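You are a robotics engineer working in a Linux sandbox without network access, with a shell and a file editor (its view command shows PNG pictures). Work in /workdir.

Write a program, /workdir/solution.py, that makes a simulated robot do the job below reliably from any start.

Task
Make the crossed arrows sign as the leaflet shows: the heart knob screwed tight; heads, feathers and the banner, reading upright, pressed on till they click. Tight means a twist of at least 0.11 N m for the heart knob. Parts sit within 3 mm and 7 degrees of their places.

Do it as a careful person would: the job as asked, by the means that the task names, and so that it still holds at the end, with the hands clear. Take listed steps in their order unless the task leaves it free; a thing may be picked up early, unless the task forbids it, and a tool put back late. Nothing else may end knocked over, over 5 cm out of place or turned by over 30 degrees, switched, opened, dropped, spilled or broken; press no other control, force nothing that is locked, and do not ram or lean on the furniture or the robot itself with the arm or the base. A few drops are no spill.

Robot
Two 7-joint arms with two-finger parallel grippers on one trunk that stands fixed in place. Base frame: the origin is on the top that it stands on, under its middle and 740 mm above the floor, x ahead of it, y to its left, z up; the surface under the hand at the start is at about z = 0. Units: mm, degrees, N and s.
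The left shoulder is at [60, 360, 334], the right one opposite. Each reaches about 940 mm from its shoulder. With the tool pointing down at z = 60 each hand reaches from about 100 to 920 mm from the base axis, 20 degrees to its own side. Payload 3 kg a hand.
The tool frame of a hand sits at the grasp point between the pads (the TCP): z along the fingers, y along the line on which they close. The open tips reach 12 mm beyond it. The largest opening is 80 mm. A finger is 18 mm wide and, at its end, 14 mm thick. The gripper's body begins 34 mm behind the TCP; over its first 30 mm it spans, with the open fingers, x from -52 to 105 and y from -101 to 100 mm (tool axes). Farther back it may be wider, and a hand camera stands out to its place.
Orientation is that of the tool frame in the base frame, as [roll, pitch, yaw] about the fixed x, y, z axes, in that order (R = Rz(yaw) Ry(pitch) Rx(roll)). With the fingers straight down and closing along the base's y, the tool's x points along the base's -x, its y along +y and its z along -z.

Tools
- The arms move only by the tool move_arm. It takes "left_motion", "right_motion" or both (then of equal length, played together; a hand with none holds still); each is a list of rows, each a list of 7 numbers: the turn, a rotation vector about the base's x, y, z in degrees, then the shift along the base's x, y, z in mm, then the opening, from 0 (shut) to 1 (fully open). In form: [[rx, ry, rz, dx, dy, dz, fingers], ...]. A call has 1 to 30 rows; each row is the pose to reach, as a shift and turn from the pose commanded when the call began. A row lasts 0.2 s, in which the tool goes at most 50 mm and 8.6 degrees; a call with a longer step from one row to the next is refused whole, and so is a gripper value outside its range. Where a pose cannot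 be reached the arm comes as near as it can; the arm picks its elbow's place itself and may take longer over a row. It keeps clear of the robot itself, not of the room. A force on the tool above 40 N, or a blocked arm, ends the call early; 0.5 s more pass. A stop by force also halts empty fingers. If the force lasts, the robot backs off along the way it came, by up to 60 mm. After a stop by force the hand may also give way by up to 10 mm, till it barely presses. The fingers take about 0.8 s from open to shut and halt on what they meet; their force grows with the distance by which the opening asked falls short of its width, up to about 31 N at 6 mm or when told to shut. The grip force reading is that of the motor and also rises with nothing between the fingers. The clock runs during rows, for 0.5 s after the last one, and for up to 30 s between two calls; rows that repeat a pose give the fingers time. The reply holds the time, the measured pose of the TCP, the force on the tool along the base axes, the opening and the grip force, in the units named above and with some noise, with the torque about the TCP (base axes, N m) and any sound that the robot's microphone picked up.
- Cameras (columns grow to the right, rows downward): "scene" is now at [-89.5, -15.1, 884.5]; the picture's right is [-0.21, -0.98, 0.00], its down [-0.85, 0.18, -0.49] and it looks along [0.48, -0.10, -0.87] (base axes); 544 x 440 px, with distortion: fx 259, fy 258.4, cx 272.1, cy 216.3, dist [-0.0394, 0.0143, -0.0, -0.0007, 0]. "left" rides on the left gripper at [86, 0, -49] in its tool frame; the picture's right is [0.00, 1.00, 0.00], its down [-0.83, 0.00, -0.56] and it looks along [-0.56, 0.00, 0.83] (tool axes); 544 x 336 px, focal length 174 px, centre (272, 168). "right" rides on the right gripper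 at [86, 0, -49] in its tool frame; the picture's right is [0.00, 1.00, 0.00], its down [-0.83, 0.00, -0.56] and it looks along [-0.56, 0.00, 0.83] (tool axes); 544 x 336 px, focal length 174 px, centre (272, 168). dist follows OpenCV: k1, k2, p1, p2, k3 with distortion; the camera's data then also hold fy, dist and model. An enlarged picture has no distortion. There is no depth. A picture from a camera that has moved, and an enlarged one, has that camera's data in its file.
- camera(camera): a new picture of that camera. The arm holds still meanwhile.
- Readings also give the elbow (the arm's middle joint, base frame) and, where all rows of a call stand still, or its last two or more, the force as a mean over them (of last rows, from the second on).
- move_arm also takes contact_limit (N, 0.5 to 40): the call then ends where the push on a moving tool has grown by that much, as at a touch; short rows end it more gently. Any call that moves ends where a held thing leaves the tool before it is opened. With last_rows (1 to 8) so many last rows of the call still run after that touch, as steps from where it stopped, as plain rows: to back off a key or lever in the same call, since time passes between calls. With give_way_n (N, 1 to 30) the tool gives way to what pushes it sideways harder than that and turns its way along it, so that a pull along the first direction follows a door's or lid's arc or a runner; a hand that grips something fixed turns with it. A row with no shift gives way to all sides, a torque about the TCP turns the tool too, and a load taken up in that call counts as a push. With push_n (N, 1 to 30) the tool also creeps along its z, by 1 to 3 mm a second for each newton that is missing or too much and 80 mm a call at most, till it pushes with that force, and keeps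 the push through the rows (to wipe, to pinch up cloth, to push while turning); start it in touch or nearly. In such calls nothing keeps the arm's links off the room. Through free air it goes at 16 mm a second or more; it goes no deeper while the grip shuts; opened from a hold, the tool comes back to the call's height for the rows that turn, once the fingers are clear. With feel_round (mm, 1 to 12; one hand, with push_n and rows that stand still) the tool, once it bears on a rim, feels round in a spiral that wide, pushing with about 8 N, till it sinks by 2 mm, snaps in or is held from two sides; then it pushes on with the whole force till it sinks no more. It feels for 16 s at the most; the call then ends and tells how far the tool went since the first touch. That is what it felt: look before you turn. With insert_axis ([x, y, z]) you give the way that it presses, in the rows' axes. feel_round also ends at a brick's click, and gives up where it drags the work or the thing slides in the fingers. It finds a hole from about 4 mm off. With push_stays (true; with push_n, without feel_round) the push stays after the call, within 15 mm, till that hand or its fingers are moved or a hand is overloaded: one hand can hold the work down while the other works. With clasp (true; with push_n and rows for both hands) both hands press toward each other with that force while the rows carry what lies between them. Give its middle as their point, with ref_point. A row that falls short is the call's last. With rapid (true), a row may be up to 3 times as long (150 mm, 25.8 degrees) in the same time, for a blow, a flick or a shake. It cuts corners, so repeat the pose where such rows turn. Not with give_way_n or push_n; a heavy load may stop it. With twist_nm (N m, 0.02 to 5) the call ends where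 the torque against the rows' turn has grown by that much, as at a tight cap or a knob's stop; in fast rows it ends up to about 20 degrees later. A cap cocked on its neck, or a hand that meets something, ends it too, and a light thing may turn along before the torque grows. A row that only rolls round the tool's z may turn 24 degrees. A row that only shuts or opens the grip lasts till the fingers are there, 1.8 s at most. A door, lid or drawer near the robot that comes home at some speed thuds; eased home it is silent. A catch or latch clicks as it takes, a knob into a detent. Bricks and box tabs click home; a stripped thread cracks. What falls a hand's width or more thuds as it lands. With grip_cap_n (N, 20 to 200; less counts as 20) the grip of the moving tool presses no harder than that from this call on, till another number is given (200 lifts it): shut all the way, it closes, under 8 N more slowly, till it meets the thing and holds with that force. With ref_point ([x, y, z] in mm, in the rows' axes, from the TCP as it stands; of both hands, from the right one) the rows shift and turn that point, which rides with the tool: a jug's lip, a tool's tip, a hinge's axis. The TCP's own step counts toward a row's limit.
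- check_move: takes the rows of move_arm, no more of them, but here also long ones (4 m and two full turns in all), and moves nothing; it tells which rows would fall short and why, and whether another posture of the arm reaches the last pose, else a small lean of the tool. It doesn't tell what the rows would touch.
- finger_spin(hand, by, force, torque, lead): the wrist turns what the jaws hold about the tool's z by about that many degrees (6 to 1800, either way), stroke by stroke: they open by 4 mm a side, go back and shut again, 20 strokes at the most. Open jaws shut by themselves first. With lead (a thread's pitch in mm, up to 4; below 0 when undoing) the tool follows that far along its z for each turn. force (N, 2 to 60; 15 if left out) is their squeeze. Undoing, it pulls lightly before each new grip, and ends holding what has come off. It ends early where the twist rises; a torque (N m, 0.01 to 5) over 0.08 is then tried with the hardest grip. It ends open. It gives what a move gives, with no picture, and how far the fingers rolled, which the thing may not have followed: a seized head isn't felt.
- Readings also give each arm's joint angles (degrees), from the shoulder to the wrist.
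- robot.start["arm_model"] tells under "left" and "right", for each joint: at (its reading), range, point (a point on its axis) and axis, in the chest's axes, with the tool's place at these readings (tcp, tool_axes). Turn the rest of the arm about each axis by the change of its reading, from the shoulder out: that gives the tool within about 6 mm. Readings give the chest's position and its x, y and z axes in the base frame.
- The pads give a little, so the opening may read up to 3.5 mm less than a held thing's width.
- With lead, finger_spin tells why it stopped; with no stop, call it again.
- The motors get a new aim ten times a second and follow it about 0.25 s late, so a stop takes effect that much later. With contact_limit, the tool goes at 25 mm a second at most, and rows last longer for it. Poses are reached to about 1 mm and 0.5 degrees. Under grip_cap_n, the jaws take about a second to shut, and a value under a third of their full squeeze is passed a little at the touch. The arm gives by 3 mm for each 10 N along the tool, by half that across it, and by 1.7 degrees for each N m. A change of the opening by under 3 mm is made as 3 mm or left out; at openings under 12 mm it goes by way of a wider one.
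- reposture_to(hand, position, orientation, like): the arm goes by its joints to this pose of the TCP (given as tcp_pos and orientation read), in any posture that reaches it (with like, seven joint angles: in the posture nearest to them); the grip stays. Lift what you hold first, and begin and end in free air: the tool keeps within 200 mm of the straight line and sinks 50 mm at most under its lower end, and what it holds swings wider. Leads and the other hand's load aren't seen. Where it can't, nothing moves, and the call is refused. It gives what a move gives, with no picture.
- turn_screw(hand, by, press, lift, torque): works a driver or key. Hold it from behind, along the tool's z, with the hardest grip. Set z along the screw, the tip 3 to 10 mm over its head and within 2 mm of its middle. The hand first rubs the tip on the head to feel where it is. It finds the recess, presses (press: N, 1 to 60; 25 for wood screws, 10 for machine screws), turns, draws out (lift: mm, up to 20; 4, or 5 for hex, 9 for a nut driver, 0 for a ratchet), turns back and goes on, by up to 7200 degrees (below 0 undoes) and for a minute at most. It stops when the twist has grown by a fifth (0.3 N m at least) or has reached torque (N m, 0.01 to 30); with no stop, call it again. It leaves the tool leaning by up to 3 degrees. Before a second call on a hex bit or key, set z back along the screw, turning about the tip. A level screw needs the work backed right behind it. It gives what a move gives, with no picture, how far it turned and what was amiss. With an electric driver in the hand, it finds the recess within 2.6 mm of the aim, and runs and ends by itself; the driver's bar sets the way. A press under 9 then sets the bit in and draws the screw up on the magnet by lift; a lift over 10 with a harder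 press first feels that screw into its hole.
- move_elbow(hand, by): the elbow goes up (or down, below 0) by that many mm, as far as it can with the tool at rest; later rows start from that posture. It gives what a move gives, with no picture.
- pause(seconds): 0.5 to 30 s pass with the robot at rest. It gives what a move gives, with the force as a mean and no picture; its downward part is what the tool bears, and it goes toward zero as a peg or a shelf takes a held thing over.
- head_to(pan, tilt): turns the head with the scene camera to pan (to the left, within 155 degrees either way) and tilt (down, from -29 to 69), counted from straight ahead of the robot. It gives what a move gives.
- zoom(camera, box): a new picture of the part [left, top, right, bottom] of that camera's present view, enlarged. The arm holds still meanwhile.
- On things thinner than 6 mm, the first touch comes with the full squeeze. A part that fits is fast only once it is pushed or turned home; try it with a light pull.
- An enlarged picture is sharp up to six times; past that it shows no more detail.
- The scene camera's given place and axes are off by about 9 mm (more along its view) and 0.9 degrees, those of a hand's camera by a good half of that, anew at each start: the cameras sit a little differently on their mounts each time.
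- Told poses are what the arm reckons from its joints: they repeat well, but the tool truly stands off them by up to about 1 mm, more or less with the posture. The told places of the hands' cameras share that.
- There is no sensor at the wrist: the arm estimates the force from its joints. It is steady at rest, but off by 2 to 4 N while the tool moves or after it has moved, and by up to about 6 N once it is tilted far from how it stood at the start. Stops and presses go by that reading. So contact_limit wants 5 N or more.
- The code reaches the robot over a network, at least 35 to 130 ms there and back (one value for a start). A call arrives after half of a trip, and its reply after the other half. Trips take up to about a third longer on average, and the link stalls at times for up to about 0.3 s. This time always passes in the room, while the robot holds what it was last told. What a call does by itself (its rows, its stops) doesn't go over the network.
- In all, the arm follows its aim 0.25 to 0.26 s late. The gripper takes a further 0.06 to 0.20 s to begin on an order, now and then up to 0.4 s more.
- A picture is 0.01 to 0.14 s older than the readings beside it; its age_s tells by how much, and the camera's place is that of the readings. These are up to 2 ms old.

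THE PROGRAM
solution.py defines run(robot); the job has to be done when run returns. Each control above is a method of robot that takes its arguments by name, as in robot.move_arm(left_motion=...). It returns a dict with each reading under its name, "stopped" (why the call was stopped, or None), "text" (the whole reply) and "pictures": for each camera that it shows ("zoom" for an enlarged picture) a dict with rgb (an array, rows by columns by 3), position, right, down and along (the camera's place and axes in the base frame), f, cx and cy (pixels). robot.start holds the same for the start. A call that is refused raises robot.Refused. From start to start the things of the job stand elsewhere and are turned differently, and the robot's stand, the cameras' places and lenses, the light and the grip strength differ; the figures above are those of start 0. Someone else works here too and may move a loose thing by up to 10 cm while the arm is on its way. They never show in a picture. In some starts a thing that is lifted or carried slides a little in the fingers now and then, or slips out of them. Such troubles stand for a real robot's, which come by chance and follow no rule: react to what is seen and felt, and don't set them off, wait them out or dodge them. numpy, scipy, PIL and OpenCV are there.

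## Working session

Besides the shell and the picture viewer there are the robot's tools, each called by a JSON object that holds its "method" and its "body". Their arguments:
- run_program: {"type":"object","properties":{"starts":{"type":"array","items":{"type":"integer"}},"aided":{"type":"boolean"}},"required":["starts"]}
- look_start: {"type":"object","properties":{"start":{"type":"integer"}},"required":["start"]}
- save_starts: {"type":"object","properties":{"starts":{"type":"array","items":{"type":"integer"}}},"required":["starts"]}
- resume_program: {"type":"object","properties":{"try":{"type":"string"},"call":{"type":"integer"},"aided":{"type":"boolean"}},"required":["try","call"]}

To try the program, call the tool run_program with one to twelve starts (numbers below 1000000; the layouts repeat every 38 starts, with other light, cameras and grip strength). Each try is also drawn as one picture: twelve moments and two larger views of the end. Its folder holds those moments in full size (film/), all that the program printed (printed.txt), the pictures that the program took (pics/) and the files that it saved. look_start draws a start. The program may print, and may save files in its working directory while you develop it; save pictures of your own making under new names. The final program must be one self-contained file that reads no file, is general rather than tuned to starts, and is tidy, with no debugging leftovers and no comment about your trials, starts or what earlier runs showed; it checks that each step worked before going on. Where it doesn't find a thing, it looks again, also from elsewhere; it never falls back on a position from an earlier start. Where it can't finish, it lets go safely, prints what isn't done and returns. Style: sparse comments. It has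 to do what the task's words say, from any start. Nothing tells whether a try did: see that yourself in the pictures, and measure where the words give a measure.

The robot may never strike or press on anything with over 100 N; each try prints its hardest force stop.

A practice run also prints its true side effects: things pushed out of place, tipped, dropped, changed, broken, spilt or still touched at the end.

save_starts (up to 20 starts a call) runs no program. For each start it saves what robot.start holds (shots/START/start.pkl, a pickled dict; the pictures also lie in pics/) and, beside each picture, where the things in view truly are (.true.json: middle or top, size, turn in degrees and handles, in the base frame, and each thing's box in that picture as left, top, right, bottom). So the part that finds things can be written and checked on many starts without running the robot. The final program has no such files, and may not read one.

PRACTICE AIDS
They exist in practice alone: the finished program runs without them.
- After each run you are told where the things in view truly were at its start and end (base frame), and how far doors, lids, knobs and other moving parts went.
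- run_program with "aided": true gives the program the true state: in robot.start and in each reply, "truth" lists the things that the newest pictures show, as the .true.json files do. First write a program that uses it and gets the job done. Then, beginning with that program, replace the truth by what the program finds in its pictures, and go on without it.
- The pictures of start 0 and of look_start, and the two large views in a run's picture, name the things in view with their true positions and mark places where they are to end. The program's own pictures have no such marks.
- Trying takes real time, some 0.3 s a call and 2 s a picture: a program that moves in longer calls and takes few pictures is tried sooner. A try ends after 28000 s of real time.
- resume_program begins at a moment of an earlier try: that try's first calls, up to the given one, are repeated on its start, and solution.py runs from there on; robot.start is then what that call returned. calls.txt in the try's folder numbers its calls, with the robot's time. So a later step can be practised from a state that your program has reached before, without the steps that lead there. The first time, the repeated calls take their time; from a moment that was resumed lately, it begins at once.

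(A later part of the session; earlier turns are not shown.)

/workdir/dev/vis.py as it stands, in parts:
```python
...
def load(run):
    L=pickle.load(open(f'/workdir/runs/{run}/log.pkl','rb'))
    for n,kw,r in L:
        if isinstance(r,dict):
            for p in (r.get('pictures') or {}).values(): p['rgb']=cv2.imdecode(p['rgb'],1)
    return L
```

```bash
cd /workdir; cat dev/src/d_find.py dev/src/e_arm.py
```

```text
# ---------------------------------------------------------------- finding things

TABLE, WHITE, BLACK, BROWN, RED, PINK = range(6)


def tones(rgb):
    """Per pixel: redness, blueness and brightness, all as logarithms."""
    logs = np.log(cv2.GaussianBlur(rgb, (0, 0), 0.8).clip(0, 255) + 8)
    return np.dstack([logs[..., 0] - logs[..., 1], logs[..., 2] - logs[..., 1], logs.mean(2)])


def table_tone(view):
    """The greenest of the common colours in a whole picture."""
    lit = tones(view.rgb)[::2, ::2].reshape(-1, 3)
    lit = lit[lit[:, 2] > 3.9]
    counts, reds, blues = np.histogram2d(lit[:, 0], lit[:, 1], np.arange(-0.6, 0.6, 0.01))
    counts = ndimage.gaussian_filter(counts, 2)
    peaks = np.argwhere((counts == ndimage.maximum_filter(counts, 7)) & (counts >= 0.08 * counts.max()))
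    i, j = peaks[peaks.sum(1).argmin()]
    return np.median(lit[norm(lit[:, :2] - (reds[i], blues[j]), axis=1) < 0.04], 0)


def materials(view):
    """Per pixel, how far it looks like each material, from 0 to 1. Colours count against the table's."""
    red, blue, bright = np.moveaxis(tones(view.rgb) - view.table, -1, 0)

    def over(value, limit, soft):
        return np.clip((value - limit) / soft / 2 + 0.5, 0, 1)

    return np.dstack([over(-np.hypot(red, blue), -0.06, 0.02) * over(bright, -1.1, 0.2),
                      over(red + blue, 0.085, 0.03) * over(-red, -0.2, 0.04) * over(blue, 0.01, 0.02) * over(bright, -0.25, 0.15),
                      over(-red, -0.42, 0.08) * over(-bright, 0.7, 0.15) * over(red + blue, 0.07, 0.05),
                      over(red, 0.38, 0.08) * over(-red, -1.05, 0.1) * over(-blue, -0.02, 0.06),
                      over(red, 0.9, 0.12) * over(blue, 0.05, 0.08),
                      over(red, 0.3, 0.06) * over(-red, -0.95, 0.1) * over(blue, 0.1, 0.05)]).astype(np.float32)


def sample(views, points, steep=0.35):
    """The materials at these points, from the last view that shows each; and which of them are shown."""
    found, seen = np.zeros((*points.shape[:-1], 6), np.float32), np.zeros(points.shape[:-1], bool)
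    for view in views:
        if view.materials is None:
            view.materials = materials(view)
        pixels = view.project(points)
        shown = view.shows(pixels) & (unit(view.eye - points)[..., 2] > steep) & (view.depth(points) > 20)
        shown[shown] = ~view.behind_fingers(points[shown])
        columns, rows = np.round(pixels[shown]).astype(int).T
        found[shown] = view.materials[rows, columns]
        seen |= shown
    return found, seen


def lattice(low, high, cell, z=0.0):
    x, y = np.meshgrid(*[np.arange(a, b + cell / 2, cell) for a, b in zip(low, high)], indexing='ij')
    return np.dstack([x, y, np.full(x.shape, z)])


def mean_under(image, weights):
    return cv2.filter2D(image, -1, np.float32(weights), borderType=cv2.BORDER_CONSTANT)


def sightings(shape, colour, views, low, high, z=0.0, count=4):
    """The likeliest poses of a shape by its patch of colour, with how well each matches."""
    cell = 5.0 if shape is SIGN else 2.5
    thick = max(z1 for _, _, z1 in shape.slabs)
    points = lattice(low, high, cell, z + (thick - 5 if shape is KNOB else thick / 2))
    found, seen = sample(views, points)
    patch, ground = found[..., colour], found[..., TABLE] + (colour != PINK) * found[..., PINK]
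    gap = 3 + 0.3 * min(thick, 14)
    half = cell * np.ceil((shape.radius + gap + 8) / cell)
    around = lattice((-half, -half), (half, half), cell)
    turns = [0] if shape is SIGN else np.arange(0, 180, 3) if shape in SHAFTS else np.arange(0, 360, 10)
    scores = []
    for yaw in turns:
        inside = shape.height_at(apply(frame(yaw=-yaw), around)) > 0
        away = ndimage.distance_transform_edt(~inside) * cell
        ring = (away > gap) & (away < gap + 7)
        own = mean_under(patch, inside / inside.sum() - 1.5 * ring / ring.sum())
        own /= mean_under(np.float32(seen), inside / inside.sum()).clip(0.5 if shape is SIGN else 0.75)
        scores.append(own * (2 * mean_under(ground, ring / ring.sum())).clip(0, 1))
    best, turn = np.max(scores, 0), np.argmax(scores, 0)
    peaks = np.argwhere((best == ndimage.maximum_filter(best, int(50 / cell))) & (best > 0.3))
    peaks = sorted(map(tuple, peaks), key=lambda peak: -best[peak])[:count]
    return [(frame(*points[peak][:2], z, turns[turn[peak]]), best[peak]) for peak in peaks]


def sign_turn(T, views, mounted):
    """Turns a centred sign pose so that its pegs and what is mounted on it lie where they are seen."""
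    turns = np.array([T @ frame(yaw=yaw) for yaw in np.arange(0, 360, 1.5)])

    def materials_at(points):
        return sample(views, np.einsum('nij,kj->nki', turns[:, :3, :3], points) + T[:3, 3])

    pegs = [(x + dx, y + dy, 22.5) for x, y, *_ in SIGN.pegs[:-1] for dx, dy in arc(0, 0, 1.5, n=5)]
    found, seen = materials_at(np.array(pegs))
    evidence = 6 * np.where(seen, 1 - found[..., PINK], 0.4).mean(1)
    for shape, colour, seat in mounted:
        points = lattice(shape.low, shape.high, 4).reshape(-1, 3)
        points[:, 2] = shape.height_at(points)
        found, seen = materials_at(apply(seat, points[points[:, 2] > 0]))
        evidence += 3 * np.where(seen, found[..., colour], 0.4).mean(1)
    return turns[ndimage.uniform_filter1d(evidence, 3, mode='wrap').argmax()]


def striped(T, views):
    """How far the red stripes of a shaft's tail are seen where this pose has them."""
    found, seen = sample(views, apply(T, lattice((-46, -4), (-31, 4), 1, 14)))
    return np.where(seen, found[..., RED] + found[..., PINK], 0.15).mean()


def lettering(T, view):
    """Above 0 where the banner reads upright in this pose, below where upside down, and about 0 with no words."""
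    pixels = view.project(apply(T, lattice((-23, -7), (23, 7), 0.5, 10))).astype(np.float32)
    ink = cv2.remap(view.rgb.mean(2), pixels, None, cv2.INTER_LINEAR)
    x, y = np.moveaxis(lattice((-23, -7), (23, 7), 0.5)[..., :2], -1, 0)
    dark = (np.abs(x + 7.3) < 1.1) & (np.abs(y) < 3) | (np.abs(y - 3.8) < 0.9) & (np.abs(x + 8) < 11)
    return (ink[::-1, ::-1][dark].mean() - ink[dark].mean()) / (ink.mean() + 5)
# ---------------------------------------------------------------- arms

LINKS = [(0, 333, 0), (0, 0, -90), (0, 316, 90), (82.5, 0, 90), (-82.5, 384, -90), (0, 0, 90), (88, 0, 90)]
SENSE = {'right': np.array([1, 1, 1, -1, 1, -1, 1]), 'left': np.array([-1, 1, -1, -1, -1, -1, -1])}
ZERO = {'right': np.array([0, 0, 0, 0, 0, 180, 45]), 'left': np.array([0, 0, 0, 0, 0, 180, -45])}
# Spheres that cover an arm: link (7 is the tool, 8 its fingers, 9 its load), centre, radius.
BALLS = np.array([
    (0, 0, -30, 0, 56), (0, 0, -75, 0, 54), (0, 0, 0, -110, 58), (0, 0, 0, -170, 57),
    (1, 0, 0, 30, 56), (1, 0, 0, 75, 54), (1, 0, -110, 0, 56), (1, 0, -170, 0, 56),
    (2, 0, 0, -60, 52), (2, 0, 0, -100, 58), (2, 80, 60, 0, 52), (2, 80, 20, 0, 52),
    (3, 0, 0, 20, 52), (3, 0, 0, 60, 52), (3, -80, 95, 0, 55), (3, -80, 60, 0, 52),
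    (4, 0, 0, -220, 54), (4, 0, 45, -180, 42), (4, 0, 80, -130, 32), (4, 0, 90, -80, 34), (4, 0, 80, 0, 50), (4, 0, 45, 0, 50),
    (5, 0, 0, 0, 48), (5, 88, 35, 0, 47), (5, 88, -15, 0, 47), (6, 0, 0, 75, 45), (6, 42, 42, 82, 26),
    *[(7, 0, y, z, 22) for y in (-82, -42, 0, 42, 82) for z in (-56, -95)],
    (7, 93, 0, -69, 27), (7, 55, 0, -85, 18), (7, -40, 0, -68, 23),
    *[(8, 0, y, z, 11) for y in (-36, 36) for z in (1, -22)], *[(9, 0, 0, 0, 0)] * 3], float)
BALL_LINK = BALLS[:, 0].astype(int)
MAST = np.array([(0, 0, 15, 52), (35, 0, 40, 36), (35, 0, 90, 36), *[(5 - 0.13 * z, 0, z, 38) for z in range(100, 950, 50)]])


def gaps(a, b):
    """The least gap between two sets of spheres, for each posture."""
    return (norm(a[..., :, None, :3] - b[..., None, :, :3], axis=-1) - a[..., :, None, 3] - b[..., None, :, 3]).min((-1, -2))


class Room:
    """The bare table, the walls, and the foot of the leaflets that lean toward the one ahead. Unseen, they count as near."""
    CELL, LEFT = 4.0, 620
    GRID = lattice((-40, -1000), (800, 640), CELL)

    def __init__(self):
        self.table = np.zeros(self.GRID.shape[:2], bool)
        self.wall, self.foot = 670.0, np.full(self.GRID.shape[1], 450.0)

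    def cells(self, x, y):
        return tuple(np.round((value - first) / self.CELL).astype(int).clip(0, size - 1)
                     for value, first, size in zip((x, y), self.GRID[0, 0], self.table.shape))

    def bare(self, points):
        return self.table[self.cells(points[..., 0], points[..., 1])]

    def survey(self, views, doubt=30):
        self.table = sample(views, self.GRID)[0][..., TABLE] > 0.5
        far = (ndimage.binary_opening(self.table, np.ones((4, 4))) * self.GRID[..., 0]).max(0)
        if (far > 400).any():
            wall = np.percentile(far[far > 400], 85)
            far = ndimage.median_filter(np.where(far > 400, far, wall), 13)
            self.wall, self.foot = wall - doubt - 10, ndimage.minimum_filter(far, int(2 * doubt / self.CELL)) - doubt

    def update(self, view):
        """Takes in a calibrated picture: the foot gives way as far as bare table is seen."""
        found, seen = sample([view], self.GRID, 0.5)
        self.table[seen] = found[seen, TABLE] > 0.5
        beyond = self.GRID[..., 0] > self.foot
        self.foot += self.CELL * (np.cumprod(~beyond | (seen & self.table), 0) * beyond).sum(0)
        self.wall = max(self.wall, ndimage.minimum_filter(self.foot, 25).max() - 10)

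    def clearance(self, balls):
        x, y, z, r = np.moveaxis(balls, -1, 0)
        gap = np.minimum(self.wall - x, self.LEFT - y)
        for side in (0, -10, 10, -20, 20, -35, 35, -55, 55):
            ramp = np.maximum(0.81 * (self.foot[self.cells(x, y + side)[1]] - x) + 0.58 * z, z - 275)
            gap = np.minimum(gap, np.hypot(np.maximum(ramp, 0), side) if side else ramp)
        return (gap - r).min(-1)


class Chain:
    """Kinematics and clearances of one arm."""

    def __init__(self, side, start, room):
        model, chest = start['arm_model'][side], np.array(start['chest position'], float)
        self.side, self.room = side, room
        self.shoulder = np.array(model['point'][0]) + chest
        self.low, self.high = np.array(model['range'], float).T
        self.flange = np.eye(4)
        tcp = np.eye(4)
        tcp[:3, :3], tcp[:3, 3] = np.transpose(model['tool_axes']), np.array(model['tcp']) + chest
        self.flange = inv(self.frames(model['at'])[0, 6]) @ tcp
        foot = [(0, 0, 0, 72), (0, 0, 50, 63), (0, 0, 100, 59), (-80, 0, 45, 70), (-50, 55, 0, 42), (-50, -55, 0, 42)]
        self.foot = np.array(foot) + (*self.shoulder[:2], 0, 0)
        self.spheres = BALLS[:, 1:].copy()

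    def load(self, shape=None, in_hand=None):
        self.spheres[-3:] = 0
        if shape:
            reach = np.array([shape.low[0] + 16, 0, shape.high[0] - 16])
            self.spheres[-3:] = np.c_[apply(in_hand, np.c_[reach, [0] * 3, [7] * 3]), [shape.high[1] + 4] * 3]

    def frames(self, joints):
        q = np.radians(np.atleast_2d(joints) * SENSE[self.side] + ZERO[self.side])
        T, out = frame(*self.shoulder[:2], self.shoulder[2] - LINKS[0][1]), []
        for angle, (a, d, alpha) in zip(q.T, LINKS):
            turn = np.tile(frame(z=d), (len(q), 1, 1))
            turn[:, 0, 0] = turn[:, 1, 1] = np.cos(angle)
            turn[:, 1, 0], turn[:, 0, 1] = np.sin(angle), -np.sin(angle)
            T = T @ frame(a, roll=alpha) @ turn
            out.append(T)
        return np.stack(out + [T @ self.flange], 1)

    def solve(self, T, step=6):
        """All postures for a tool pose, sampled over the last joint."""
        x7, y7, z7, p7 = (T @ inv(self.flange))[:3].T
        outward = p7 - self.shoulder
        q7 = np.radians(wrap(np.degrees(np.arctan2(-outward @ y7, outward @ x7)) + np.arange(0, 360, step)))
        x6 = np.outer(np.cos(q7), x7) - np.outer(np.sin(q7), y7)
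        z6 = np.outer(np.sin(q7), x7) + np.outer(np.cos(q7), y7)
        reach = p7 - 88 * x6 - self.shoulder
        L, v = norm(reach, axis=1), unit(reach)
        a, b, da, db = np.hypot(316, 82.5), np.hypot(384, 82.5), np.arctan2(82.5, 316), np.arctan2(82.5, 384)
        found = []
        with np.errstate(invalid='ignore', divide='ignore'):
            q4 = np.arccos((a * a + b * b - L * L) / (2 * a * b)) - np.pi - da - db
            g = np.arccos((b * b + L * L - a * a) / (2 * b * L)) + db
            vx, vz = (v * x6).sum(1), v @ z7
            for wrist in (1, -1):
                t = np.arctan2(vx, vz) + wrist * np.arccos(np.cos(g) / np.hypot(vx, vz))
                z5 = np.cos(t)[:, None] * z7 + np.sin(t)[:, None] * x6
                x4 = unit(z5 * np.cos(g)[:, None] - v)
                q5 = np.arctan2((z6 * x4).sum(1), (z6 * np.cross(x4, z5)).sum(1))
                x3 = x4 * np.cos(q4)[:, None] - z5 * np.sin(q4)[:, None]
                z3 = x4 * np.sin(q4)[:, None] + z5 * np.cos(q4)[:, None]
                for shoulder in (1, -1):
                    q1 = np.arctan2(shoulder * z3[:, 1], shoulder * z3[:, 0])
                    q2 = shoulder * np.arccos(z3[:, 2].clip(-1, 1))
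                    z2 = np.c_[-np.sin(q1), np.cos(q1), 0 * q1]
                    q3 = np.arctan2((x3 * z2).sum(1), (x3 * np.cross(z2, z3)).sum(1))
                    found.append(np.c_[q1, q2, q3, q4, q5, (np.pi - t + 0.5) % (2 * np.pi) - 0.5, q7])
        q = (np.degrees(np.vstack(found)) - ZERO[self.side]) * SENSE[self.side]
        return q[((q > self.low + 1) & (q < self.high - 1)).all(1)]

    def balls(self, joints):
        F = self.frames(joints)[:, np.minimum(BALL_LINK, 7)]
        centres = np.einsum('nkij,kj->nki', F[..., :3, :3], self.spheres[:, :3]) + F[..., :3, 3]
        return np.concatenate([centres, np.broadcast_to(self.spheres[:, 3:], centres.shape[:2] + (1,))], -1)

    def clearances(self, joints, other, floor=0.0):
        """Per posture: the gap to the robot itself, and to the room."""
        balls = self.balls(joints)
        outer, body = balls[:, BALL_LINK >= 2], balls[:, (BALL_LINK >= 2) & (BALL_LINK < 9)]
        own = np.min([gaps(body, np.vstack([self.foot, other])) - 31, gaps(body, MAST) + 10, gaps(balls[:, -3:], np.vstack([self.foot, MAST])),
                      gaps(balls[:, 19:], balls[:, :8]), gaps(balls[:, BALL_LINK >= 7], balls[:, 14:22])], 0)
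        above = (balls[..., 2] - balls[..., 3])[:, (BALL_LINK >= 2) & (BALL_LINK < (9 if floor else 8))].min(1) - floor
        return own, np.minimum(self.room.clearance(outer), above)

    def strain(self, joints, other):
        """How awkward each posture is; infinite where it collides."""
        own, room = self.clearances(joints, other)
        slack = np.minimum(joints - self.low, self.high - joints)
        cost = (np.maximum(0, 1 - slack / 20) ** 2).sum(1) * 3 + ((joints[:, [2, 4]] / 90) ** 2).sum(1) * 0.5
        cost += np.maximum(0, 1 - own / 35) ** 2 * 4 + np.maximum(0, 1 - room / 30) ** 2 * 4
        cost += np.maximum(0, 1 - joints[:, 3] / 50) ** 2 * 10
        return np.where((own > 8) & (room > 8), cost, np.inf)
```

```bash
cd /workdir; cat dev/src/f_drive.py
```

```text
def between(A, B, share):
    T = A @ twist(untwist(inv(A) @ B) * share)
    T[:3, 3] = A[:3, 3] + share * (B[:3, 3] - A[:3, 3])
    return T


class Arm:
    """Moves one arm and takes its pictures. Every move is counted from the measured pose."""
    FLOOR = 62

    def __init__(self, robot, side, room, home):
        self.robot, self.side, self.home, self.other = robot, side, home, None
        self.chain = Chain(side, robot.start, room)
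        self.base = self.chain.shoulder[:2]
        self.mount, self.calibrated, self.opening = np.eye(4), False, 80.0
        self.dice = np.random.default_rng(0)
        self.read(robot.start)
        self.parked, self.table, self.lens = self.joints, None, None

    def read(self, reply):
        self.pose = frame(*reply[self.side + '_tcp_pos'], *reply[self.side + '_orientation'][::-1])
        self.joints = np.array(reply[self.side + '_joint angles'], float)
        self.force = np.array(reply[self.side + '_wrist_force'], float)
        self.moment = np.array(reply[self.side + '_moment'], float)
        self.width = reply[self.side + '_width']

    def call(self, name, **arguments):
        reply = getattr(self.robot, name)(**arguments)
        self.read(reply)
        self.other.read(reply)
        return reply

    def rest(self, seconds=0.5):
        return self.call('pause', seconds=seconds)

    def obstacle(self):
        """The other arm, which stays parked while this one works."""
        return np.vstack([self.other.chain.balls(self.other.parked)[0], self.other.chain.foot])

    def postures(self, T):
        joints = self.chain.solve(T)
        if not len(joints):
            return joints, np.zeros(0)
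        cost = self.chain.strain(joints, self.obstacle())
        return joints[cost < np.inf], cost[cost < np.inf]

    def thread(self, poses, start=None):
        """The easiest run of postures through the poses, and its cost; infinite if there is none."""
        layers, before, total = [], start, np.zeros(1)
        for T in poses:
            joints, strain = self.postures(T)
            step = np.zeros((len(joints), 1)) if before is None else np.abs(joints[:, None] - np.atleast_2d(before)).max(2)
            sums = np.where(step < 42, total + (step / 40) ** 2, np.inf)
            if not np.isfinite(sums).any():
                return np.inf, None
            layers.append((joints, sums.argmin(1)))
            before, total = joints, sums.min(1) + strain
        run, index = [], total.argmin()
        for joints, parents in layers[::-1]:
            run.insert(0, joints[index])
            index = parents[index]
        return total.min() / len(poses), run

    def ease(self, *poses):
        return self.thread(poses)[0]

    def course(self, first, last, start=None):
        """The easiest postures along the first poses, a level arc round the arm's base, and the last poses."""
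        A, B = first[-1], last[0]
        ends = np.array([A[:2, 3], B[:2, 3]]) - self.base
        radii, bearings = norm(ends, axis=1), np.degrees(np.arctan2(ends[:, 1], ends[:, 0]))
        turn, best = heading(B @ inv(A)), (np.inf, None)
        for middle, spin in itertools.product((radii.mean(), 320, 420), (turn, turn - np.copysign(360, turn))):
            length = np.abs(radii - middle).sum() + np.radians(np.ptp(bearings)) * middle
            shares = np.linspace(0, 1, int(max(length / 35, abs(spin) / 15)) + 2)[1:-1]
            way = [frame(yaw=spin * t) @ A for t in shares]
            for T, t in zip(way, shares):
                radius, bearing = np.interp(t, (0, 0.35, 0.65, 1), (radii[0], middle, middle, radii[1])), np.interp(t, (0, 1), bearings)
                T[:3, 3] = apply(frame(*self.base, yaw=bearing), (radius, 0, max(A[2, 3], B[2, 3])))
            cost, run = self.thread([*first, *way, *last], start)
            best = min(best, (cost + len(way) / 25, run), key=lambda option: option[0])
            if best[0] < 2:
                break
        return best

    def rows(self, start, poses):
        turns = Rotation.from_matrix([T[:3, :3] @ start[:3, :3].T for T in poses]).as_rotvec(degrees=True)
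        shifts = [T[:3, 3] - start[:3, 3] for T in poses]
        return {self.side + '_motion': np.c_[turns, shifts, np.full(len(poses), self.opening / 80)].tolist()}

    def steps(self, way, speed, spin):
        """Cuts a way into calls, each a list of poses that starts and ends gently."""
        sizes = [max(mm / speed, degrees / spin, 1e-6) for mm, degrees in map(apart, way, way[1:])]
        marks = np.r_[0, np.cumsum(sizes)]
        cuts = np.linspace(0, marks[-1], int(marks[-1] // 20) + 2)
        for a, b in zip(cuts, cuts[1:]):
            pace = np.r_[0.5, np.ones(int(b - a)), 0.5] if b - a > 1 else np.ones(1)
            index = np.interp(a + (b - a) * np.cumsum(pace) / pace.sum(), marks, np.arange(len(way))).clip(0, len(way) - 1 - 1e-9)
            yield [between(way[int(i)], way[int(i) + 1], i % 1) for i in index]

    def glide(self, *way, speed=30.0, spin=7.0, **options):
        """Follows straight lines through the poses; returns the last reply, early if it was stopped."""
        start = self.pose
        for poses in self.steps([start, *way], speed, spin):
            reply = self.call('move_arm', **self.rows(start, poses), **options)
            if reply['stopped']:
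                break
            start = poses[-1]
        return reply

    def go(self, *way, speed=30.0, within=1.5):
        """A move through free air that has to arrive."""
        stopped = self.glide(*way, speed=speed)['stopped']
        for _ in range(4):
            mm, degrees = apart(self.pose, way[-1])
            if stopped or mm > 15 or max(mm, 1.5 * degrees) < within:
                break
            stopped = self.glide(way[-1], speed=speed)['stopped']
        mm, degrees = apart(self.pose, way[-1])
        if stopped or max(mm, degrees) > max(within, 1.5):
            raise Trouble(f'the {self.side} hand did not arrive ({stopped or "out of reach"})')

    def lower(self, goal, speed=1.0):
        """Creeps to the pose; returns how far above it the hand met something."""
        self.glide(goal, speed=speed, contact_limit=8)
        return self.pose[2, 3] - goal[2, 3]

    def push(self, force, seconds=2.0):
        return self.call('move_arm', **self.rows(self.pose, [self.pose] * int(5 * seconds)), push_n=force)

    def unload(self):
        """Eases off a push, so that the hand stays where it is when it lets go."""
        for _ in range(3):
            if self.force[2] < 4:
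                break
            self.glide(raised(self.pose, 0.3 * self.force[2]), speed=2)

    def can_follow(self, *way):
        way = [self.pose, *way]
        try:
            return 'would fall short' not in self.robot.check_move(**self.long_rows(way))['text']
        except self.robot.Refused:
            return False

    def long_rows(self, way):
        rows = self.rows(way[0], way[1:])
        turns = np.array(rows[self.side + '_motion'])
        for before, row in zip(turns, turns[1:]):
            other_way = row[:3] - 360 * unit(row[:3])
            if norm(other_way - before[:3]) < norm(row[:3] - before[:3]):
                row[:3] = other_way
        return {self.side + '_motion': turns.tolist()}

    def grip(self, opening):
        self.opening = float(np.clip(opening, 0, 80))
        self.call('move_arm', **self.rows(self.pose, [self.pose] * 2))

    def route(self, goal, margin):
        """Postures to pass through so that straight joint moves stay clear; None if none are found."""
        start, other = self.joints, self.obstacle()
        own, room = self.chain.clearances(np.array([start, goal]), other, self.FLOOR)

        def clear(a, b):
            t = np.linspace(0, 1, int(np.abs(b - a).max() / 4) + 3)[:, None]
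            near_own, near_room = self.chain.clearances(a + t * (b - a), other, self.FLOOR)
            return near_own.min() > min(margin, own.min() - 2) and near_room.min() > min(15, room.min() - 2)

        if clear(start, goal):
            return [goal]
        for scatter, count in itertools.product((15, 30, 50), (1, 2)):
            middles = start + np.outer((np.arange(count) + 1) / (count + 1), goal - start)
            vias = (middles + self.dice.normal(0, scatter, (60, 1, 7))).clip(self.chain.low + 5, self.chain.high - 5)
            for via in sorted(vias, key=lambda via: norm(via - middles)):
                if all(map(clear, [start, *via], [*via, goal])):
                    return [*via, goal]
        return None

    def swing(self, goal):
        """A straight joint move, in pieces along which the tool strays little."""
        path = self.chain.frames(self.joints + np.linspace(0, 1, 11)[:, None] * (goal - self.joints))[:, 7]
        ends = path[[0, -1], :3, 3]
        stray = norm(path[:, :3, 3] - np.linspace(*ends, 11), axis=1).max()
        if stray > 150 or path[:, 2, 3].min() < ends[:, 2].min() - 35:
            self.swing((self.joints + goal) / 2)
            return self.swing(goal)
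        angles = Rotation.from_matrix(path[-1, :3, :3]).as_euler('xyz', degrees=True)
        reply = self.call('reposture_to', hand=self.side, position=ends[1].tolist(), orientation=angles.tolist(), like=goal.tolist())
        if reply['stopped']:
            raise Trouble(f'the {self.side} arm was stopped ({reply["stopped"]})')

    def travel(self, goal, like=None):
        """Takes the hand to a pose in free air by its joints, in an easy posture."""
        if self.pose[2, 3] < 95:
            self.glide(at_height(self.pose, 100))
        joints, cost = self.postures(goal)
        if len(joints):
            cost = cost + norm(joints - self.joints, axis=1) / 200 if like is None else norm(joints - like, axis=1) / 20 + cost / 4
        for margin in (20, 35, 50, 20, 35):
            if not np.isfinite(cost).any():
                break
            choice = joints[cost.argmin()]
            cost[norm(joints - choice, axis=1) < (1 if margin == 20 else 30)] = np.inf
            try:
                for posture in self.route(choice, margin) or ():
                    self.swing(posture)
            except self.robot.Refused:
                continue
            if max(apart(self.pose, goal)) < 5:
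                return
        raise Trouble(f'the {self.side} arm found no way')

    def carry(self, *last):
        """Takes the load, low and level, to the first of these poses, in a posture that suits the others."""
        mm, degrees = apart(self.pose, last[0])
        if mm < 40 and degrees < 20 and self.can_follow(*last):
            return self.go(last[0])
        run = self.course([self.pose], last, self.joints)[1]
        if run is None:
            raise Trouble(f'the {self.side} arm found no level way')
        run, other = run[1:len(run) - len(last) + 1], self.obstacle()

        def level(goal):
            joints = self.joints + np.linspace(0, 1, 15)[:, None] * (goal - self.joints)
            path, (own, room) = self.chain.frames(joints)[:, 7], self.chain.clearances(joints, other)
            sag = path[:, 2, 3] - path[[0, -1], 2, 3].min()
            return -3 < sag.min() and sag.max() < 20 and np.ptp(path[:, 2, 2]) < 0.002 and min(own.min(), room.min()) > 8

        while run:
            count = next((n for n in range(min(len(run), 8), 1, -1) if level(run[n - 1])), 1)
            self.swing(run[count - 1])
            run = run[count:]

    def park(self):
        if max(apart(self.pose, self.home)) > 10:
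            self.travel(self.home)
        self.parked = self.joints

    def picture(self, points=None):
        """The hand camera's whole picture, or the enlarged part of it that holds these points."""
        hand = (self.pose, self.width)
        if points is None:
            self.lens = View(self.robot.camera(camera=self.side)['pictures'][self.side], self.table, self.mount, hand)
            self.lens_offset, self.table = inv(self.pose) @ self.lens.told, self.lens.table
            if self.calibrated:
                self.chain.room.update(self.lens)
            return self.lens
        self.lens.told = self.pose @ self.lens_offset
        self.lens.place(self.mount)
        return View(enlarged(self.robot, self.side, self.lens, points), self.table, self.mount, hand)


def enlarged(robot, camera, whole, points):
    pixels = whole.project(np.asarray(points, float)).clip(0, whole.size)
    low, high = pixels.min(0), pixels.max(0)
    half = whole.size / 2 * np.clip(((high - low + 8) / whole.size).max(), 1 / 6, 1)
    middle = ((low + high) / 2).clip(half, whole.size - half)
    corners = np.r_[np.floor(middle - half), np.ceil(middle + half)].clip(0, np.tile(whole.size, 2))
    return robot.zoom(camera=camera, box=[int(c) for c in corners])['pictures']['zoom']
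```

```bash
cd /workdir; cat dev/src/g_look.py; cat dev/x8.py dev/dbg.py dev/mk.sh dev/pk.py; head -60 runs/023_start0/trace.txt
```

```text
# ---------------------------------------------------------------- the kit, and where it is

class Thing:
    """A part of the kit. It belongs at seat, in its host's frame; spots are where along it the fingers may go."""

    def __init__(self, name, shape, colour, host=None, seat=None, spots=(), handles=()):
        self.name, self.shape, self.colour, self.host, self.seat = name, shape, colour, host, seat
        self.pose, self.mounted, self.handles = None, False, handles
        self.doubts, self.seen_closely = {}, False
        self.grips = []
        for (x, yaw), tilt in itertools.product(spots, (0, 15, 30)):
            across = apply(frame(yaw=-yaw), shape.corners)[:, 1]
            height = 26 if shape is KNOB else 2 + 12 * np.cos(np.radians(tilt)) + 9 * np.sin(np.radians(tilt))
            pose = frame(x, yaw=yaw) @ tool(0, (across.min() + across.max()) / 2, height, 0, tilt)
            self.grips.append(Grip(pose, np.ptp(across), tilt))

    def goal(self):
        return self.host.pose @ self.seat


def kit():
    """The sign, and its parts in the leaflet's order."""
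    def both_ways(*places):
        return [(x, yaw) for x in places for yaw in (0, 180)]

    sign = Thing('sign', SIGN, PINK, handles=[(0, 70, 18), (70, 0, 18), (-70, 0, 18)])
    arrows = [('white', WHITE, SHAFTS[0], 45), ('brown', BROWN, SHAFTS[1], 135)]
    shafts = [Thing(f'{name} shaft', shape, colour, sign, frame(z=18, yaw=yaw), both_ways(-20, 20, -55, 55), [(-25, 0, 14), (25, 0, 14)])
              for name, colour, shape, yaw in arrows]
    knob = Thing('heart knob', KNOB, RED, sign, frame(z=38, yaw=42), [(0, yaw) for yaw in (45, 135, 225, 315)], [(0, 0, 26)])
    ends = [Thing(f'{name} {kind}', shape, colour, shaft, frame(x, 0, 14), both_ways(spot), [(spot / 2, 0, 10)])
            for kind, shape, x, spot in (('head', HEAD, 95.5, -20), ('feather', FEATHER, -85, 8))
            for (name, colour, _, _), shaft in zip(arrows, shafts)]
    banner = Thing('banner', BANNER, BLACK, sign, frame(0, -92, 18), both_ways(0), [(0, 0, 10)])
    return sign, [*shafts, knob, *ends, banner]


class Bench:
    """Keeps track of the room and the kit by the cameras."""
    LOW, HIGH = np.array([0, -950]), np.array([700, 500])

    def __init__(self, robot):
        self.robot, self.room = robot, Room()
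        self.sign, self.parts = kit()
        self.arms = [Arm(robot, 'right', self.room, tool(270, -835, 330, 114)), Arm(robot, 'left', self.room, tool(380, 450, 400))]
        self.arms[0].other, self.arms[1].other = self.arms[::-1]

    def assembly(self):
        return [self.sign] + [part for part in self.parts if part.mounted]

    def cover(self, thing):
        return [(other.shape, other.pose) for other in self.assembly() if other is not thing and other.pose is not None]

    def put(self, thing, pose):
        """Notes a thing's pose; what is mounted on it goes along."""
        for part in self.parts:
            if part.mounted and part.host is thing:
                self.put(part, pose @ inv(thing.pose) @ part.pose)
        thing.pose = pose

    def match(self, thing, guess, views, loose):
        """The best fit near a rough guess, over the turns that its outline leaves open."""
        spread = (10, 10, 4 * loose, loose, loose, 10)
        if thing is self.sign:
            mounted = [(part.shape, part.colour, inv(thing.pose) @ part.pose) for part in self.assembly()[1:]]
            guess = sign_turn(fit(SIGN, guess, views, (*spread[:5], 0), reach=8)[0], views, mounted)
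            return fit(SIGN, guess, views, (*spread[:5], 2), [(shape, guess @ seat) for shape, _, seat in mounted], 4)
        turns = range(0, 360, 30) if thing.shape is KNOB else (0,)
        T, score = max((fit(thing.shape, guess @ frame(yaw=turn), views, spread, self.cover(thing), 7) for turn in turns), key=lambda found: found[1])
        if thing.shape is BANNER:
            view = max(views, key=lambda view: view.shows(view.project(apply(T, BANNER.corners))).sum())
            T = T @ frame(yaw=180 * (lettering(T, view) < 0))
        if thing.shape in SHAFTS:
            T = max((T, T @ frame(yaw=180)), key=lambda T: striped(T, views))
            T, score = fit(thing.shape, T, views, spread, self.cover(thing), 4)
        return T, score

    def recognise(self, thing, views, low=LOW, high=HIGH, arm=None):
        """Looks for a thing in these pictures, and closer with the arm's camera. True if it is found."""
        best, loose = 1.3, 0.0 if arm and arm.calibrated else 1.0
        taken = [other.pose[:2, 3] for other in self.parts if other.mounted and other is not thing and other.shape is thing.shape]
        found = None
        for guess, patch in sightings(thing.shape, thing.colour, views, low, high):
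            if patch + 1 < best or patch < (0.4 if thing is self.sign else 0.55) or any(norm(guess[:2, 3] - at) < 25 for at in taken):
                continue
            close = [arm.picture(apply(guess, thing.shape.corners * (1.25, 1.25, 1)))] if arm else views
            T, score = self.match(thing, guess, close, loose)
            if arm: print('   saw', thing.name, xyz(T), round(patch, 2), round(score, 2))  # DEBUG
            if patch + score + 0.4 * (thing is self.sign) > best:
                best, found = patch + score + 0.4 * (thing is self.sign), T
            if patch + score > 1.55:
                break
        if found is not None:
            if thing.pose is None or apart(thing.pose, found)[0] > 35:
                thing.doubts = {}
            self.put(thing, frame(*found[:2, 3], 0, heading(found)))
            thing.seen_closely = not loose
        return found is not None

    def observe(self, arm, thing, radius=130):
        """Finds a thing anew near its last place, from where the arm is."""
        around = thing.pose[:2, 3]
        reach = radius + thing.shape.radius
        return self.recognise(thing, [arm.picture()], around - reach, around + reach, arm)

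    def refine(self, thing, views, spread=(3, 3, 0.3, 0.1, 0.1, 2), reach=4.0, load=()):
        """Fits a thing where it is thought to be. True if it is there."""
        T, score = fit(thing.shape, thing.pose, views, spread, [*self.cover(thing), *load], reach)
        print('      fit', thing.name, xyz(inv(thing.pose) @ T), round(score, 2))  # DEBUG
        if score > 0.45:
            self.put(thing, T if thing.mounted else frame(*T[:2, 3], thing.pose[2, 3], heading(T)))
        return score > 0.45

    def survey(self, things):
        """Looks over the whole table with the scene camera and the parked right hand. Returns what is not found."""
        for arm in sorted(self.arms, key=lambda arm: np.allclose(arm.joints, arm.parked, atol=1)):
            arm.park()
        self.robot.head_to(pan=-15, tilt=62)
        whole = View(self.robot.camera(camera='scene')['pictures']['scene'])
        views = [View(enlarged(self.robot, 'scene', whole, np.c_[box(x, x + 395, y, y + 340), np.zeros(4)]), whole.table)
                 for x in (0, 395) for y in (-930, -590, -250, 90)]
        if not self.room.table.any():
            self.room.survey([whole, *views])
        missing = [thing for thing in things if not self.recognise(thing, views)]
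        if missing:
            view = self.arms[0].picture()
            missing = [thing for thing in missing if not self.recognise(thing, [view], arm=self.arms[0])]
        return missing

    def use(self, arm):
        arm.other.park()
        return arm

    def vantages(self, point, height, arms=None):
        """Poses from which a hand camera sees this point well, the easiest first."""
        options = []
        for arm, yaw, back in itertools.product(arms or self.arms, range(0, 360, 30), (0.3, 0.7)):
            T = frame(*point, yaw=yaw) @ tool(50 - back * height, 0, height)
            options.append((arm.ease(T) + 2 * back + 2 * (not arm.calibrated) + max(apart(arm.pose, T)) / 400, arm, T))
        return [option[1:] for option in sorted(options, key=lambda option: option[0]) if option[0] < np.inf]

    def inspect(self, thing, tries=3):
        """Goes to look at a thing's last place from a few sides. True if it is found there."""
        used = []
        for arm, T in self.vantages(thing.pose[:2, 3], 190):
            if len(used) < tries and all(apart(T, other)[1] > 80 for other in used):
                used.append(T)
                try:
                    self.use(arm).travel(T)
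                except Trouble:
                    continue
                if self.observe(arm, thing, 200):
                    return True
        return False

    def search(self, thing):
        """Looks near the last place, then over the whole table, then from above patch by patch."""
        if thing.pose is not None and self.inspect(thing) or not self.survey([thing]):
            return
        for x, y in itertools.product((200, 480), (-520, -780, -260, 0, 260)):
            for arm, T in self.vantages((x, y), 290)[:1]:
                self.use(arm).travel(T)
                if self.recognise(thing, [arm.picture()], arm=arm):
                    return
        raise Trouble(f'the {thing.name} is nowhere to be seen')

    def calibrate(self, arm):
        """Finds how the hand camera really sits, from three sides of the sign."""
        seen = []
        options = [frame(yaw=yaw) @ tool(-back, side, z) for yaw in range(0, 360, 30) for back, side, z in ((35, 40, 170), (70, -40, 210), (150, 0, 210))]
        for _ in range(7):
            poses = [frame(*self.sign.pose[:2, 3]) @ T for T in options]
            costs = [arm.ease(T) + norm(option[:2, 3]) / 100 + sum(4 * max(0, 1 - apart(T, view.hand[0])[1] / 110) for view, _ in seen)
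                     for T, option in zip(poses, options)]
            if min(costs) == np.inf:
                break
            options.pop(int(np.argmin(costs)))
            self.use(arm).travel(poses[np.argmin(costs)])
            if not self.observe(arm, self.sign):
                seen = []
                self.search(self.sign)
                continue
            view = arm.picture(apply(self.sign.pose, SIGN.corners))
            T, score = self.match(self.sign, self.sign.pose, [view], 1.0)
            T, score = fit(SIGN, T, [view], (5, 5, 5, 1, 1, 1), self.cover(self.sign), 1.5)
            seen = seen[-2:] + [(view, T)] * int(score > 0.5)
            if len(seen) == 3 and self.solve_mount(arm, seen):
                return
        raise Trouble(f'the {arm.side} camera could not be calibrated')

    def solve_mount(self, arm, seen):
        rim, guess = np.c_[arc(0, 0, 110, n=8), np.full(8, 18)], self.sign.pose

        def misses(p):
            sign = apply(guess @ frame(p[6], p[7], 0, p[8]), rim)
            off = [apply(view.told @ twist(p[:6]) @ inv(view.pose) @ T, rim) - sign for view, T in seen]
            return np.r_[np.ravel(off), p[:6] / (6, 6, 6, 0.7, 0.7, 0.7)]

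        p = optimize.least_squares(misses, np.zeros(9)).x
        error = np.abs(misses(p)[:-6]).max()
        print('   mount', arm.side, p[:6].round(2), round(error, 2))  # DEBUG
        if error < 1.6:
            arm.mount, arm.calibrated = twist(p[:6]), True
            self.put(self.sign, guess @ frame(p[6], p[7], 0, p[8]))
            arm.picture()
        return arm.calibrated
import sys as _sys, io as _io
def run(robot):
    robot=Spy(robot); b=Job(robot); out=_sys.stdout; buf=_io.StringIO(); _sys.stdout=buf
    try:
        b.survey([b.sign,*b.parts]); b.calibrate(b.arms[0]); b.sign.seen_closely=True
        for p in b.parts:
            print(p.name,'call',robot.n)
            for k in range(8):
                if not p.mounted: b.advance(p)
    except Exception: _tb.print_exc(limit=-3,file=buf)
    _sys.stdout=out; open('trace.txt','w').write(buf.getvalue()); print([p.name for p in b.parts if not p.mounted])
    dump()


# ---- debugging hooks (development only)
import pickle as _pk, time as _tm, traceback as _tb
LOG = []
class Spy:
    def __init__(s, robot):
        s._r = robot; s.start = robot.start; s.Refused = robot.Refused; s.truth = {t['name']: t for t in robot.start.get('truth', [])}; s.n = 0
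        LOG.append(('start', {}, robot.start))
    def __getattr__(s, name):
        def f(**kw):
            s.n += 1
            try: r = getattr(s._r, name)(**kw)
            except s.Refused as e:
                LOG.append((name, kw, str(e))); print('   REFUSED', s.n, name, np.round(kw.get('position', 0)), np.round(kw.get('like', 0)), str(e)[:150]); raise
            LOG.append((name, kw, r))
            for t in r.get('truth', []): s.truth[t['name']] = t
            if r.get('stopped') and not any(k in kw for k in ('twist_nm', 'contact_limit')): print('   STOP', s.n, name, r['stopped'][:150])
            return r
        return f
def dump():
    out = []
    for n, kw, r in LOG:
        if isinstance(r, dict) and r.get('pictures'):
            r = dict(r, pictures={k: dict(p, rgb=cv2.imencode('.png', np.asarray(p['rgb']))[1]) for k, p in r['pictures'].items()})
        out.append((n, kw, r))
    _pk.dump(out, open('log.pkl', 'wb'))
np.set_printoptions(precision=1, suppress=True, linewidth=200)
def xyz(T): return np.r_[T[:3,3],Rotation.from_matrix(T[:3,:3]).as_euler('xyz',degrees=True)]
#!/bin/bash
# mk.sh tail.py : solution.py = src + debug hooks + tail
cd /workdir; cat dev/src/[a-z]_*.py dev/dbg.py "$1" > solution.py; python3 -m py_compile solution.py
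# pk.py run cols scale call...  : montage of the pictures of these calls (negative: from the end)
from vis import *
L=load(sys.argv[1]); P=[(i,next(iter(r['pictures'].values()))['rgb']) for i,(n,kw,r) in enumerate(L) if n in('camera','zoom') and isinstance(r,dict)]
if len(sys.argv)<3: print([i for i,_ in P]); sys.exit()
ims=[]
for c in map(int,sys.argv[4:]):
    i,im=P[c] if c<0 else min(P,key=lambda p:abs(p[0]-c)); im=(255*(im/255.)**.75).astype(np.uint8); s=float(sys.argv[3]); im=cv2.resize(im,None,fx=s,fy=s,interpolation=cv2.INTER_CUBIC if s>1 else cv2.INTER_AREA); cv2.putText(im,str(i),(3,14),0,.5,(255,255,0),1); ims.append(im)
save('dev/v.png',ims,int(sys.argv[2]))
   saw brown feather [ 330.4 -415.3   -2.8   -0.3    1.2 -164.3] 0.67 0.31
   saw sign [324.6 -39.   -2.8  -0.3   0.3 -87.8] 0.99 0.59
   saw sign [338.5 -37.4  -2.6   0.1  -0.3 -87.8] 0.98 0.65
   saw sign [331.2 -30.2  -2.6   0.2   0.1 -87.8] 0.99 0.59
   mount right [-2.8 -3.7 -6.3  0.2  0.5 -0.3] 0.34
white shaft call 28
   saw white shaft [ 290.4  139.7    0.     0.     0.  -165.4] 0.79 0.89
      fit white shaft [-0.3 -0.1  0.2 -0.   0.  -0. ] 0.85
   grip white shaft right 6 15.2 [ 0.2  0.3  0.1  0.3  0.1 -0.5] [-0.7 -0.3  1.5]
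      fit sign [-0.  -0.2 -0.4 -0.1 -0.1 -0. ] 0.75
      held [ 0.1  0.1 -0.  -0.1 -0.1 -0.1] 0.71
      fit sign [-0.   0.  -0.3 -0.1 -0.2  0. ] 0.76
    off [ 0.1  0.3 18.8 -0.1 -0.2  0.1]
      held [ 0.2  0.2 -0.3 -0.2  0.1 -0.1] 0.76
      fit sign [-0.   0.1 -0.5 -0.  -0.1 -0. ] 0.75
    off [-0.4 -0.4 -0.6  0.3  0.1  0.1]
    short 13.58 [0.2 1.1 0.4] [ -0.6   0.4 -13.1   0.2  -0.2  -0.1]
      fit sign [-0.2 -0.  -0.4 -0.1 -0.1  0. ] 0.74
      held [-0.1  0.4 -0.1 -0.2  0.3  0. ] 0.71
      fit sign [-0.   0.  -0.3 -0.1 -0.2  0. ] 0.76
    off [-0.7 -0.  19.   0.2  0.3  0.2]
      held [-0.1  0.1 -0.3 -0.3  0.6 -0. ] 0.73
      fit sign [ 0.   0.  -0.4  0.  -0.1  0. ] 0.76
    off [-0.3  0.1 -0.   0.1  0.5 -0.3]
    short 0.21 [1.7 0.  1.4] [ 0.   0.   0.3  0.   0.4 -0.1]
    push [-0.1 -0.4  5.6] [ 0.3  0.4  0.5  0.1  0.4 -0.1] {} , tilt: [-14.9, 62.1]
      fit sign [-0.1 -0.3 -0.3 -0.2 -0.2 -0. ] 0.62
      fit white shaft [-0.3  0.1  0.9 -1.2  0.1  0.2] 0.88
brown shaft call 89
   saw brown shaft [ 306.5 -218.9    0.     0.     0.     1.8] 0.76 0.67
      fit brown shaft [-0.2 -0.   0.2 -0.   0.   0.1] 0.59
   grip brown shaft right 18 15.2 [-0.1  0.3  0.1  0.3 -0.1  0. ] [0.4 0.7 0.1]
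      fit sign [ 0.6  0.4 -0.4 -0.1  0.   0. ] 0.59
      held [ 0.5 -0.1 -0.6 -0.3 -0.9  0.2] 0.57
      fit sign [ 0.  -0.1 -0.3 -0.   0.   0. ] 0.65
    off [-0.5 -0.1 18.9 -0.3 -0.6  0.2]
      held [ 0.4 -0.1  0.  -0.8 -1.3  0.2] 0.56
      fit sign [ 0.  -0.1 -0.5 -0.  -0.  -0. ] 0.67
    off [-0.4  0.1  0.6 -0.5 -0.6 -0.3]
      held [ 0.5 -0.3  0.3 -1.  -1.5  0.1] 0.57
      fit sign [ 0.1 -0.  -0.2  0.  -0.  -0. ] 0.67
    off [ 0.2  0.1  0.7 -0.1 -0.1  0. ]
    short 23.04 [-0.3 -0.6  0.1] [  0.9   0.5 -22.5   0.1   0.3  -0. ]
      fit sign [-0.1  0.1 -0.3 -0.1  0.   0. ] 0.62
      held [ 0.2 -0.1  1.  -1.2 -0.4  0.1] 0.57
      fit sign [ 0.   0.  -0.3 -0.   0.  -0. ] 0.68
    off [ 0.3 -0.2 19.3 -0.1  1.   0. ]
      held [-0.  -0.5  1.5 -2.4 -0.1 -0. ] 0.57
      fit sign [ 0.1 -0.1 -0.1 -0.  -0.   0. ] 0.68
    off [-1.1  0.3  0.5 -1.4  0.2 -0.4]
      held [-0.  -1.   2.  -5.1  0.6  0.1] 0.64
      fit sign [-0.2  0.2 -0.4 -0.  -0.1 -0. ] 0.67
    off [ 0.2 -0.6 -0.3 -2.6  0.7  0.4]
      held [-0.1 -1.3  1.1 -5.7  0.5  0.2] 0.63
      fit sign [ 0.  -0.2 -0.5  0.  -0.1  0. ] 0.69
    off [-0.2 -0.4 -0.8 -0.7 -0.  -0.1]
    short 23.3 [-0.4 -0.1  1.8] [ -0.3   1.8 -22.7   0.1   0.2   0.1]
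      fit sign [-0.   0.2 -0.4 -0.   0.1 -0. ] 0.59
      held [-0.4 -1.3  1.3 -5.5  0.7  0.2] 0.64
      fit sign [ 0.  -0.  -0.4 -0.   0.  -0. ] 0.65
```

```bash
cd /workdir/dev; cat vis.py | head -40; cd ..; python3 - <<'E'
import sys; sys.path.insert(0,'dev')
from vis import *
L=load('runs/023_start0')
for i,(n,kw,r) in enumerate(L):
    if n=='move_arm' and 'contact_limit' in kw: print(i,len(kw['right_motion']),np.round(kw['right_motion'][-1],1),r['stopped'],r['right_tcp_pos'],r['right_wrist_force'])
print(L[-5][2].keys())
E
PYTHONPATH=dev python3 dev/pk.py runs/023_start0
```

```text
import sys,pickle,glob,json,os
os.chdir("/workdir")
sys.path.insert(0,'/workdir/dev')
exec(''.join(open(f).read() for f in sorted(glob.glob('/workdir/dev/src/[a-z]_*.py'))))
np.set_printoptions(precision=2,suppress=True,linewidth=170)
WHITE_SHAFT,BROWN_SHAFT=SHAFTS
SH={'round sign':SIGN,'white arrow shaft':WHITE_SHAFT,'brown arrow shaft':BROWN_SHAFT,'white arrow head':HEAD,'brown arrow head':HEAD,'white arrow feather':FEATHER,'brown arrow feather':FEATHER,'heart knob':KNOB,'word banner':BANNER}
def toolpose(r,h):
    o=r[h+'_orientation']; return frame(*r[h+'_tcp_pos'],o[2],o[1],o[0])
def draw(view,things,up=2,gamma=.7):
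    im=cv2.resize((255*(view.rgb.clip(0,255)/255)**gamma).astype(np.uint8),None,fx=up,fy=up,interpolation=cv2.INTER_CUBIC)
    for sh,T in things:
        P=apply(T,sh.edges(apply(inv(T),view.eye))[0]); u=view.project(P); ok=view.shows(u)&~view.hidden(P,things)
        for x,y in (u[ok]+.5)*up-.5: cv2.circle(im,(int(x*16),int(y*16)),14,(0,255,255),-1,cv2.LINE_AA,4)
    return im
def save(fn,ims,cols=2):
    H=max(i.shape[0] for i in ims);W=max(i.shape[1] for i in ims)
    ims=[cv2.copyMakeBorder(i if i.ndim==3 else np.dstack([i]*3),0,H-i.shape[0],0,W-i.shape[1],cv2.BORDER_CONSTANT) for i in ims]
    while len(ims)%cols: ims.append(np.zeros_like(ims[0]))
    cv2.imwrite(fn,np.vstack([np.hstack(ims[r:r+cols]) for r in range(0,len(ims),cols)])[:,:,::-1])
def rectify(view,T,z,x0,x1,y0,y1,s,gamma=.7,step=5):
    x,y=np.meshgrid(x0+(np.arange(int((x1-x0)*s))+.5)/s,y1-(np.arange(int((y1-y0)*s))+.5)/s)
    u=view.project(apply(T,np.stack([x,y,0*x+z],-1))).astype(np.float32)
    im=(255*(cv2.remap(view.rgb,u,None,cv2.INTER_CUBIC).clip(0,255)/255)**gamma).astype(np.uint8); o=im.copy()
    for a in np.arange(-200,201,step):
        X=int((a-x0)*s); Y=int((y1-a)*s); c=(0,255,255) if a%(2*step)==0 else (0,120,255)
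        cv2.line(o,(X,0),(X,im.shape[0]),c,1); cv2.line(o,(0,Y),(im.shape[1],Y),c,1)
    im=cv2.addWeighted(im,.75,o,.25,0)
    for a in np.arange(-200,201,2*step):
        cv2.putText(im,str(a),(int((a-x0)*s)+1,10),0,.4,(255,255,0),1); cv2.putText(im,str(a),(0,int((y1-a)*s)-1),0,.4,(255,255,0),1)
    return im
def xyz(T): return np.r_[T[:3,3],Rotation.from_matrix(T[:3,:3]).as_euler('xyz',degrees=True)]
def load(run):
    L=pickle.load(open(f'/workdir/runs/{run}/log.pkl','rb'))
    for n,kw,r in L:
        if isinstance(r,dict):
            for p in (r.get('pictures') or {}).values(): p['rgb']=cv2.imdecode(p['rgb'],1)
    return LTraceback (most recent call last):
  File "<stdin>", line 3, in <module>
  File "/workdir/dev/vis.py", line 34, in load
    L=pickle.load(open(f'/workdir/runs/{run}/log.pkl','rb'))
                  ~~~~^^^^^^^^^^^^^^^^^^^^^^^^^^^^^^^^^^^^^
FileNotFoundError: [Errno 2] No such file or directory: '/workdir/runs/runs/023_start0/log.pkl'
Traceback (most recent call last):
  File "/workdir/dev/pk.py", line 2, in <module>
    from vis import *
  File "/workdir/dev/vis.py", line 4, in <module>
    exec(''.join(open(f).read() for f in sorted(glob.glob('/workdir/dev/src/[a-z]_*.py'))))
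    ~~~~^^^^^^^^^^^^^^^^^^^^^^^^^^^^^^^^^^^^^^^^^^^^^^^^^^^^^^^^^^^^^^^^^^^^^^^^^^^^^^^^^^^
  File "<string>", line 5, in <module>
ModuleNotFoundError: No module named 'cv2'
```

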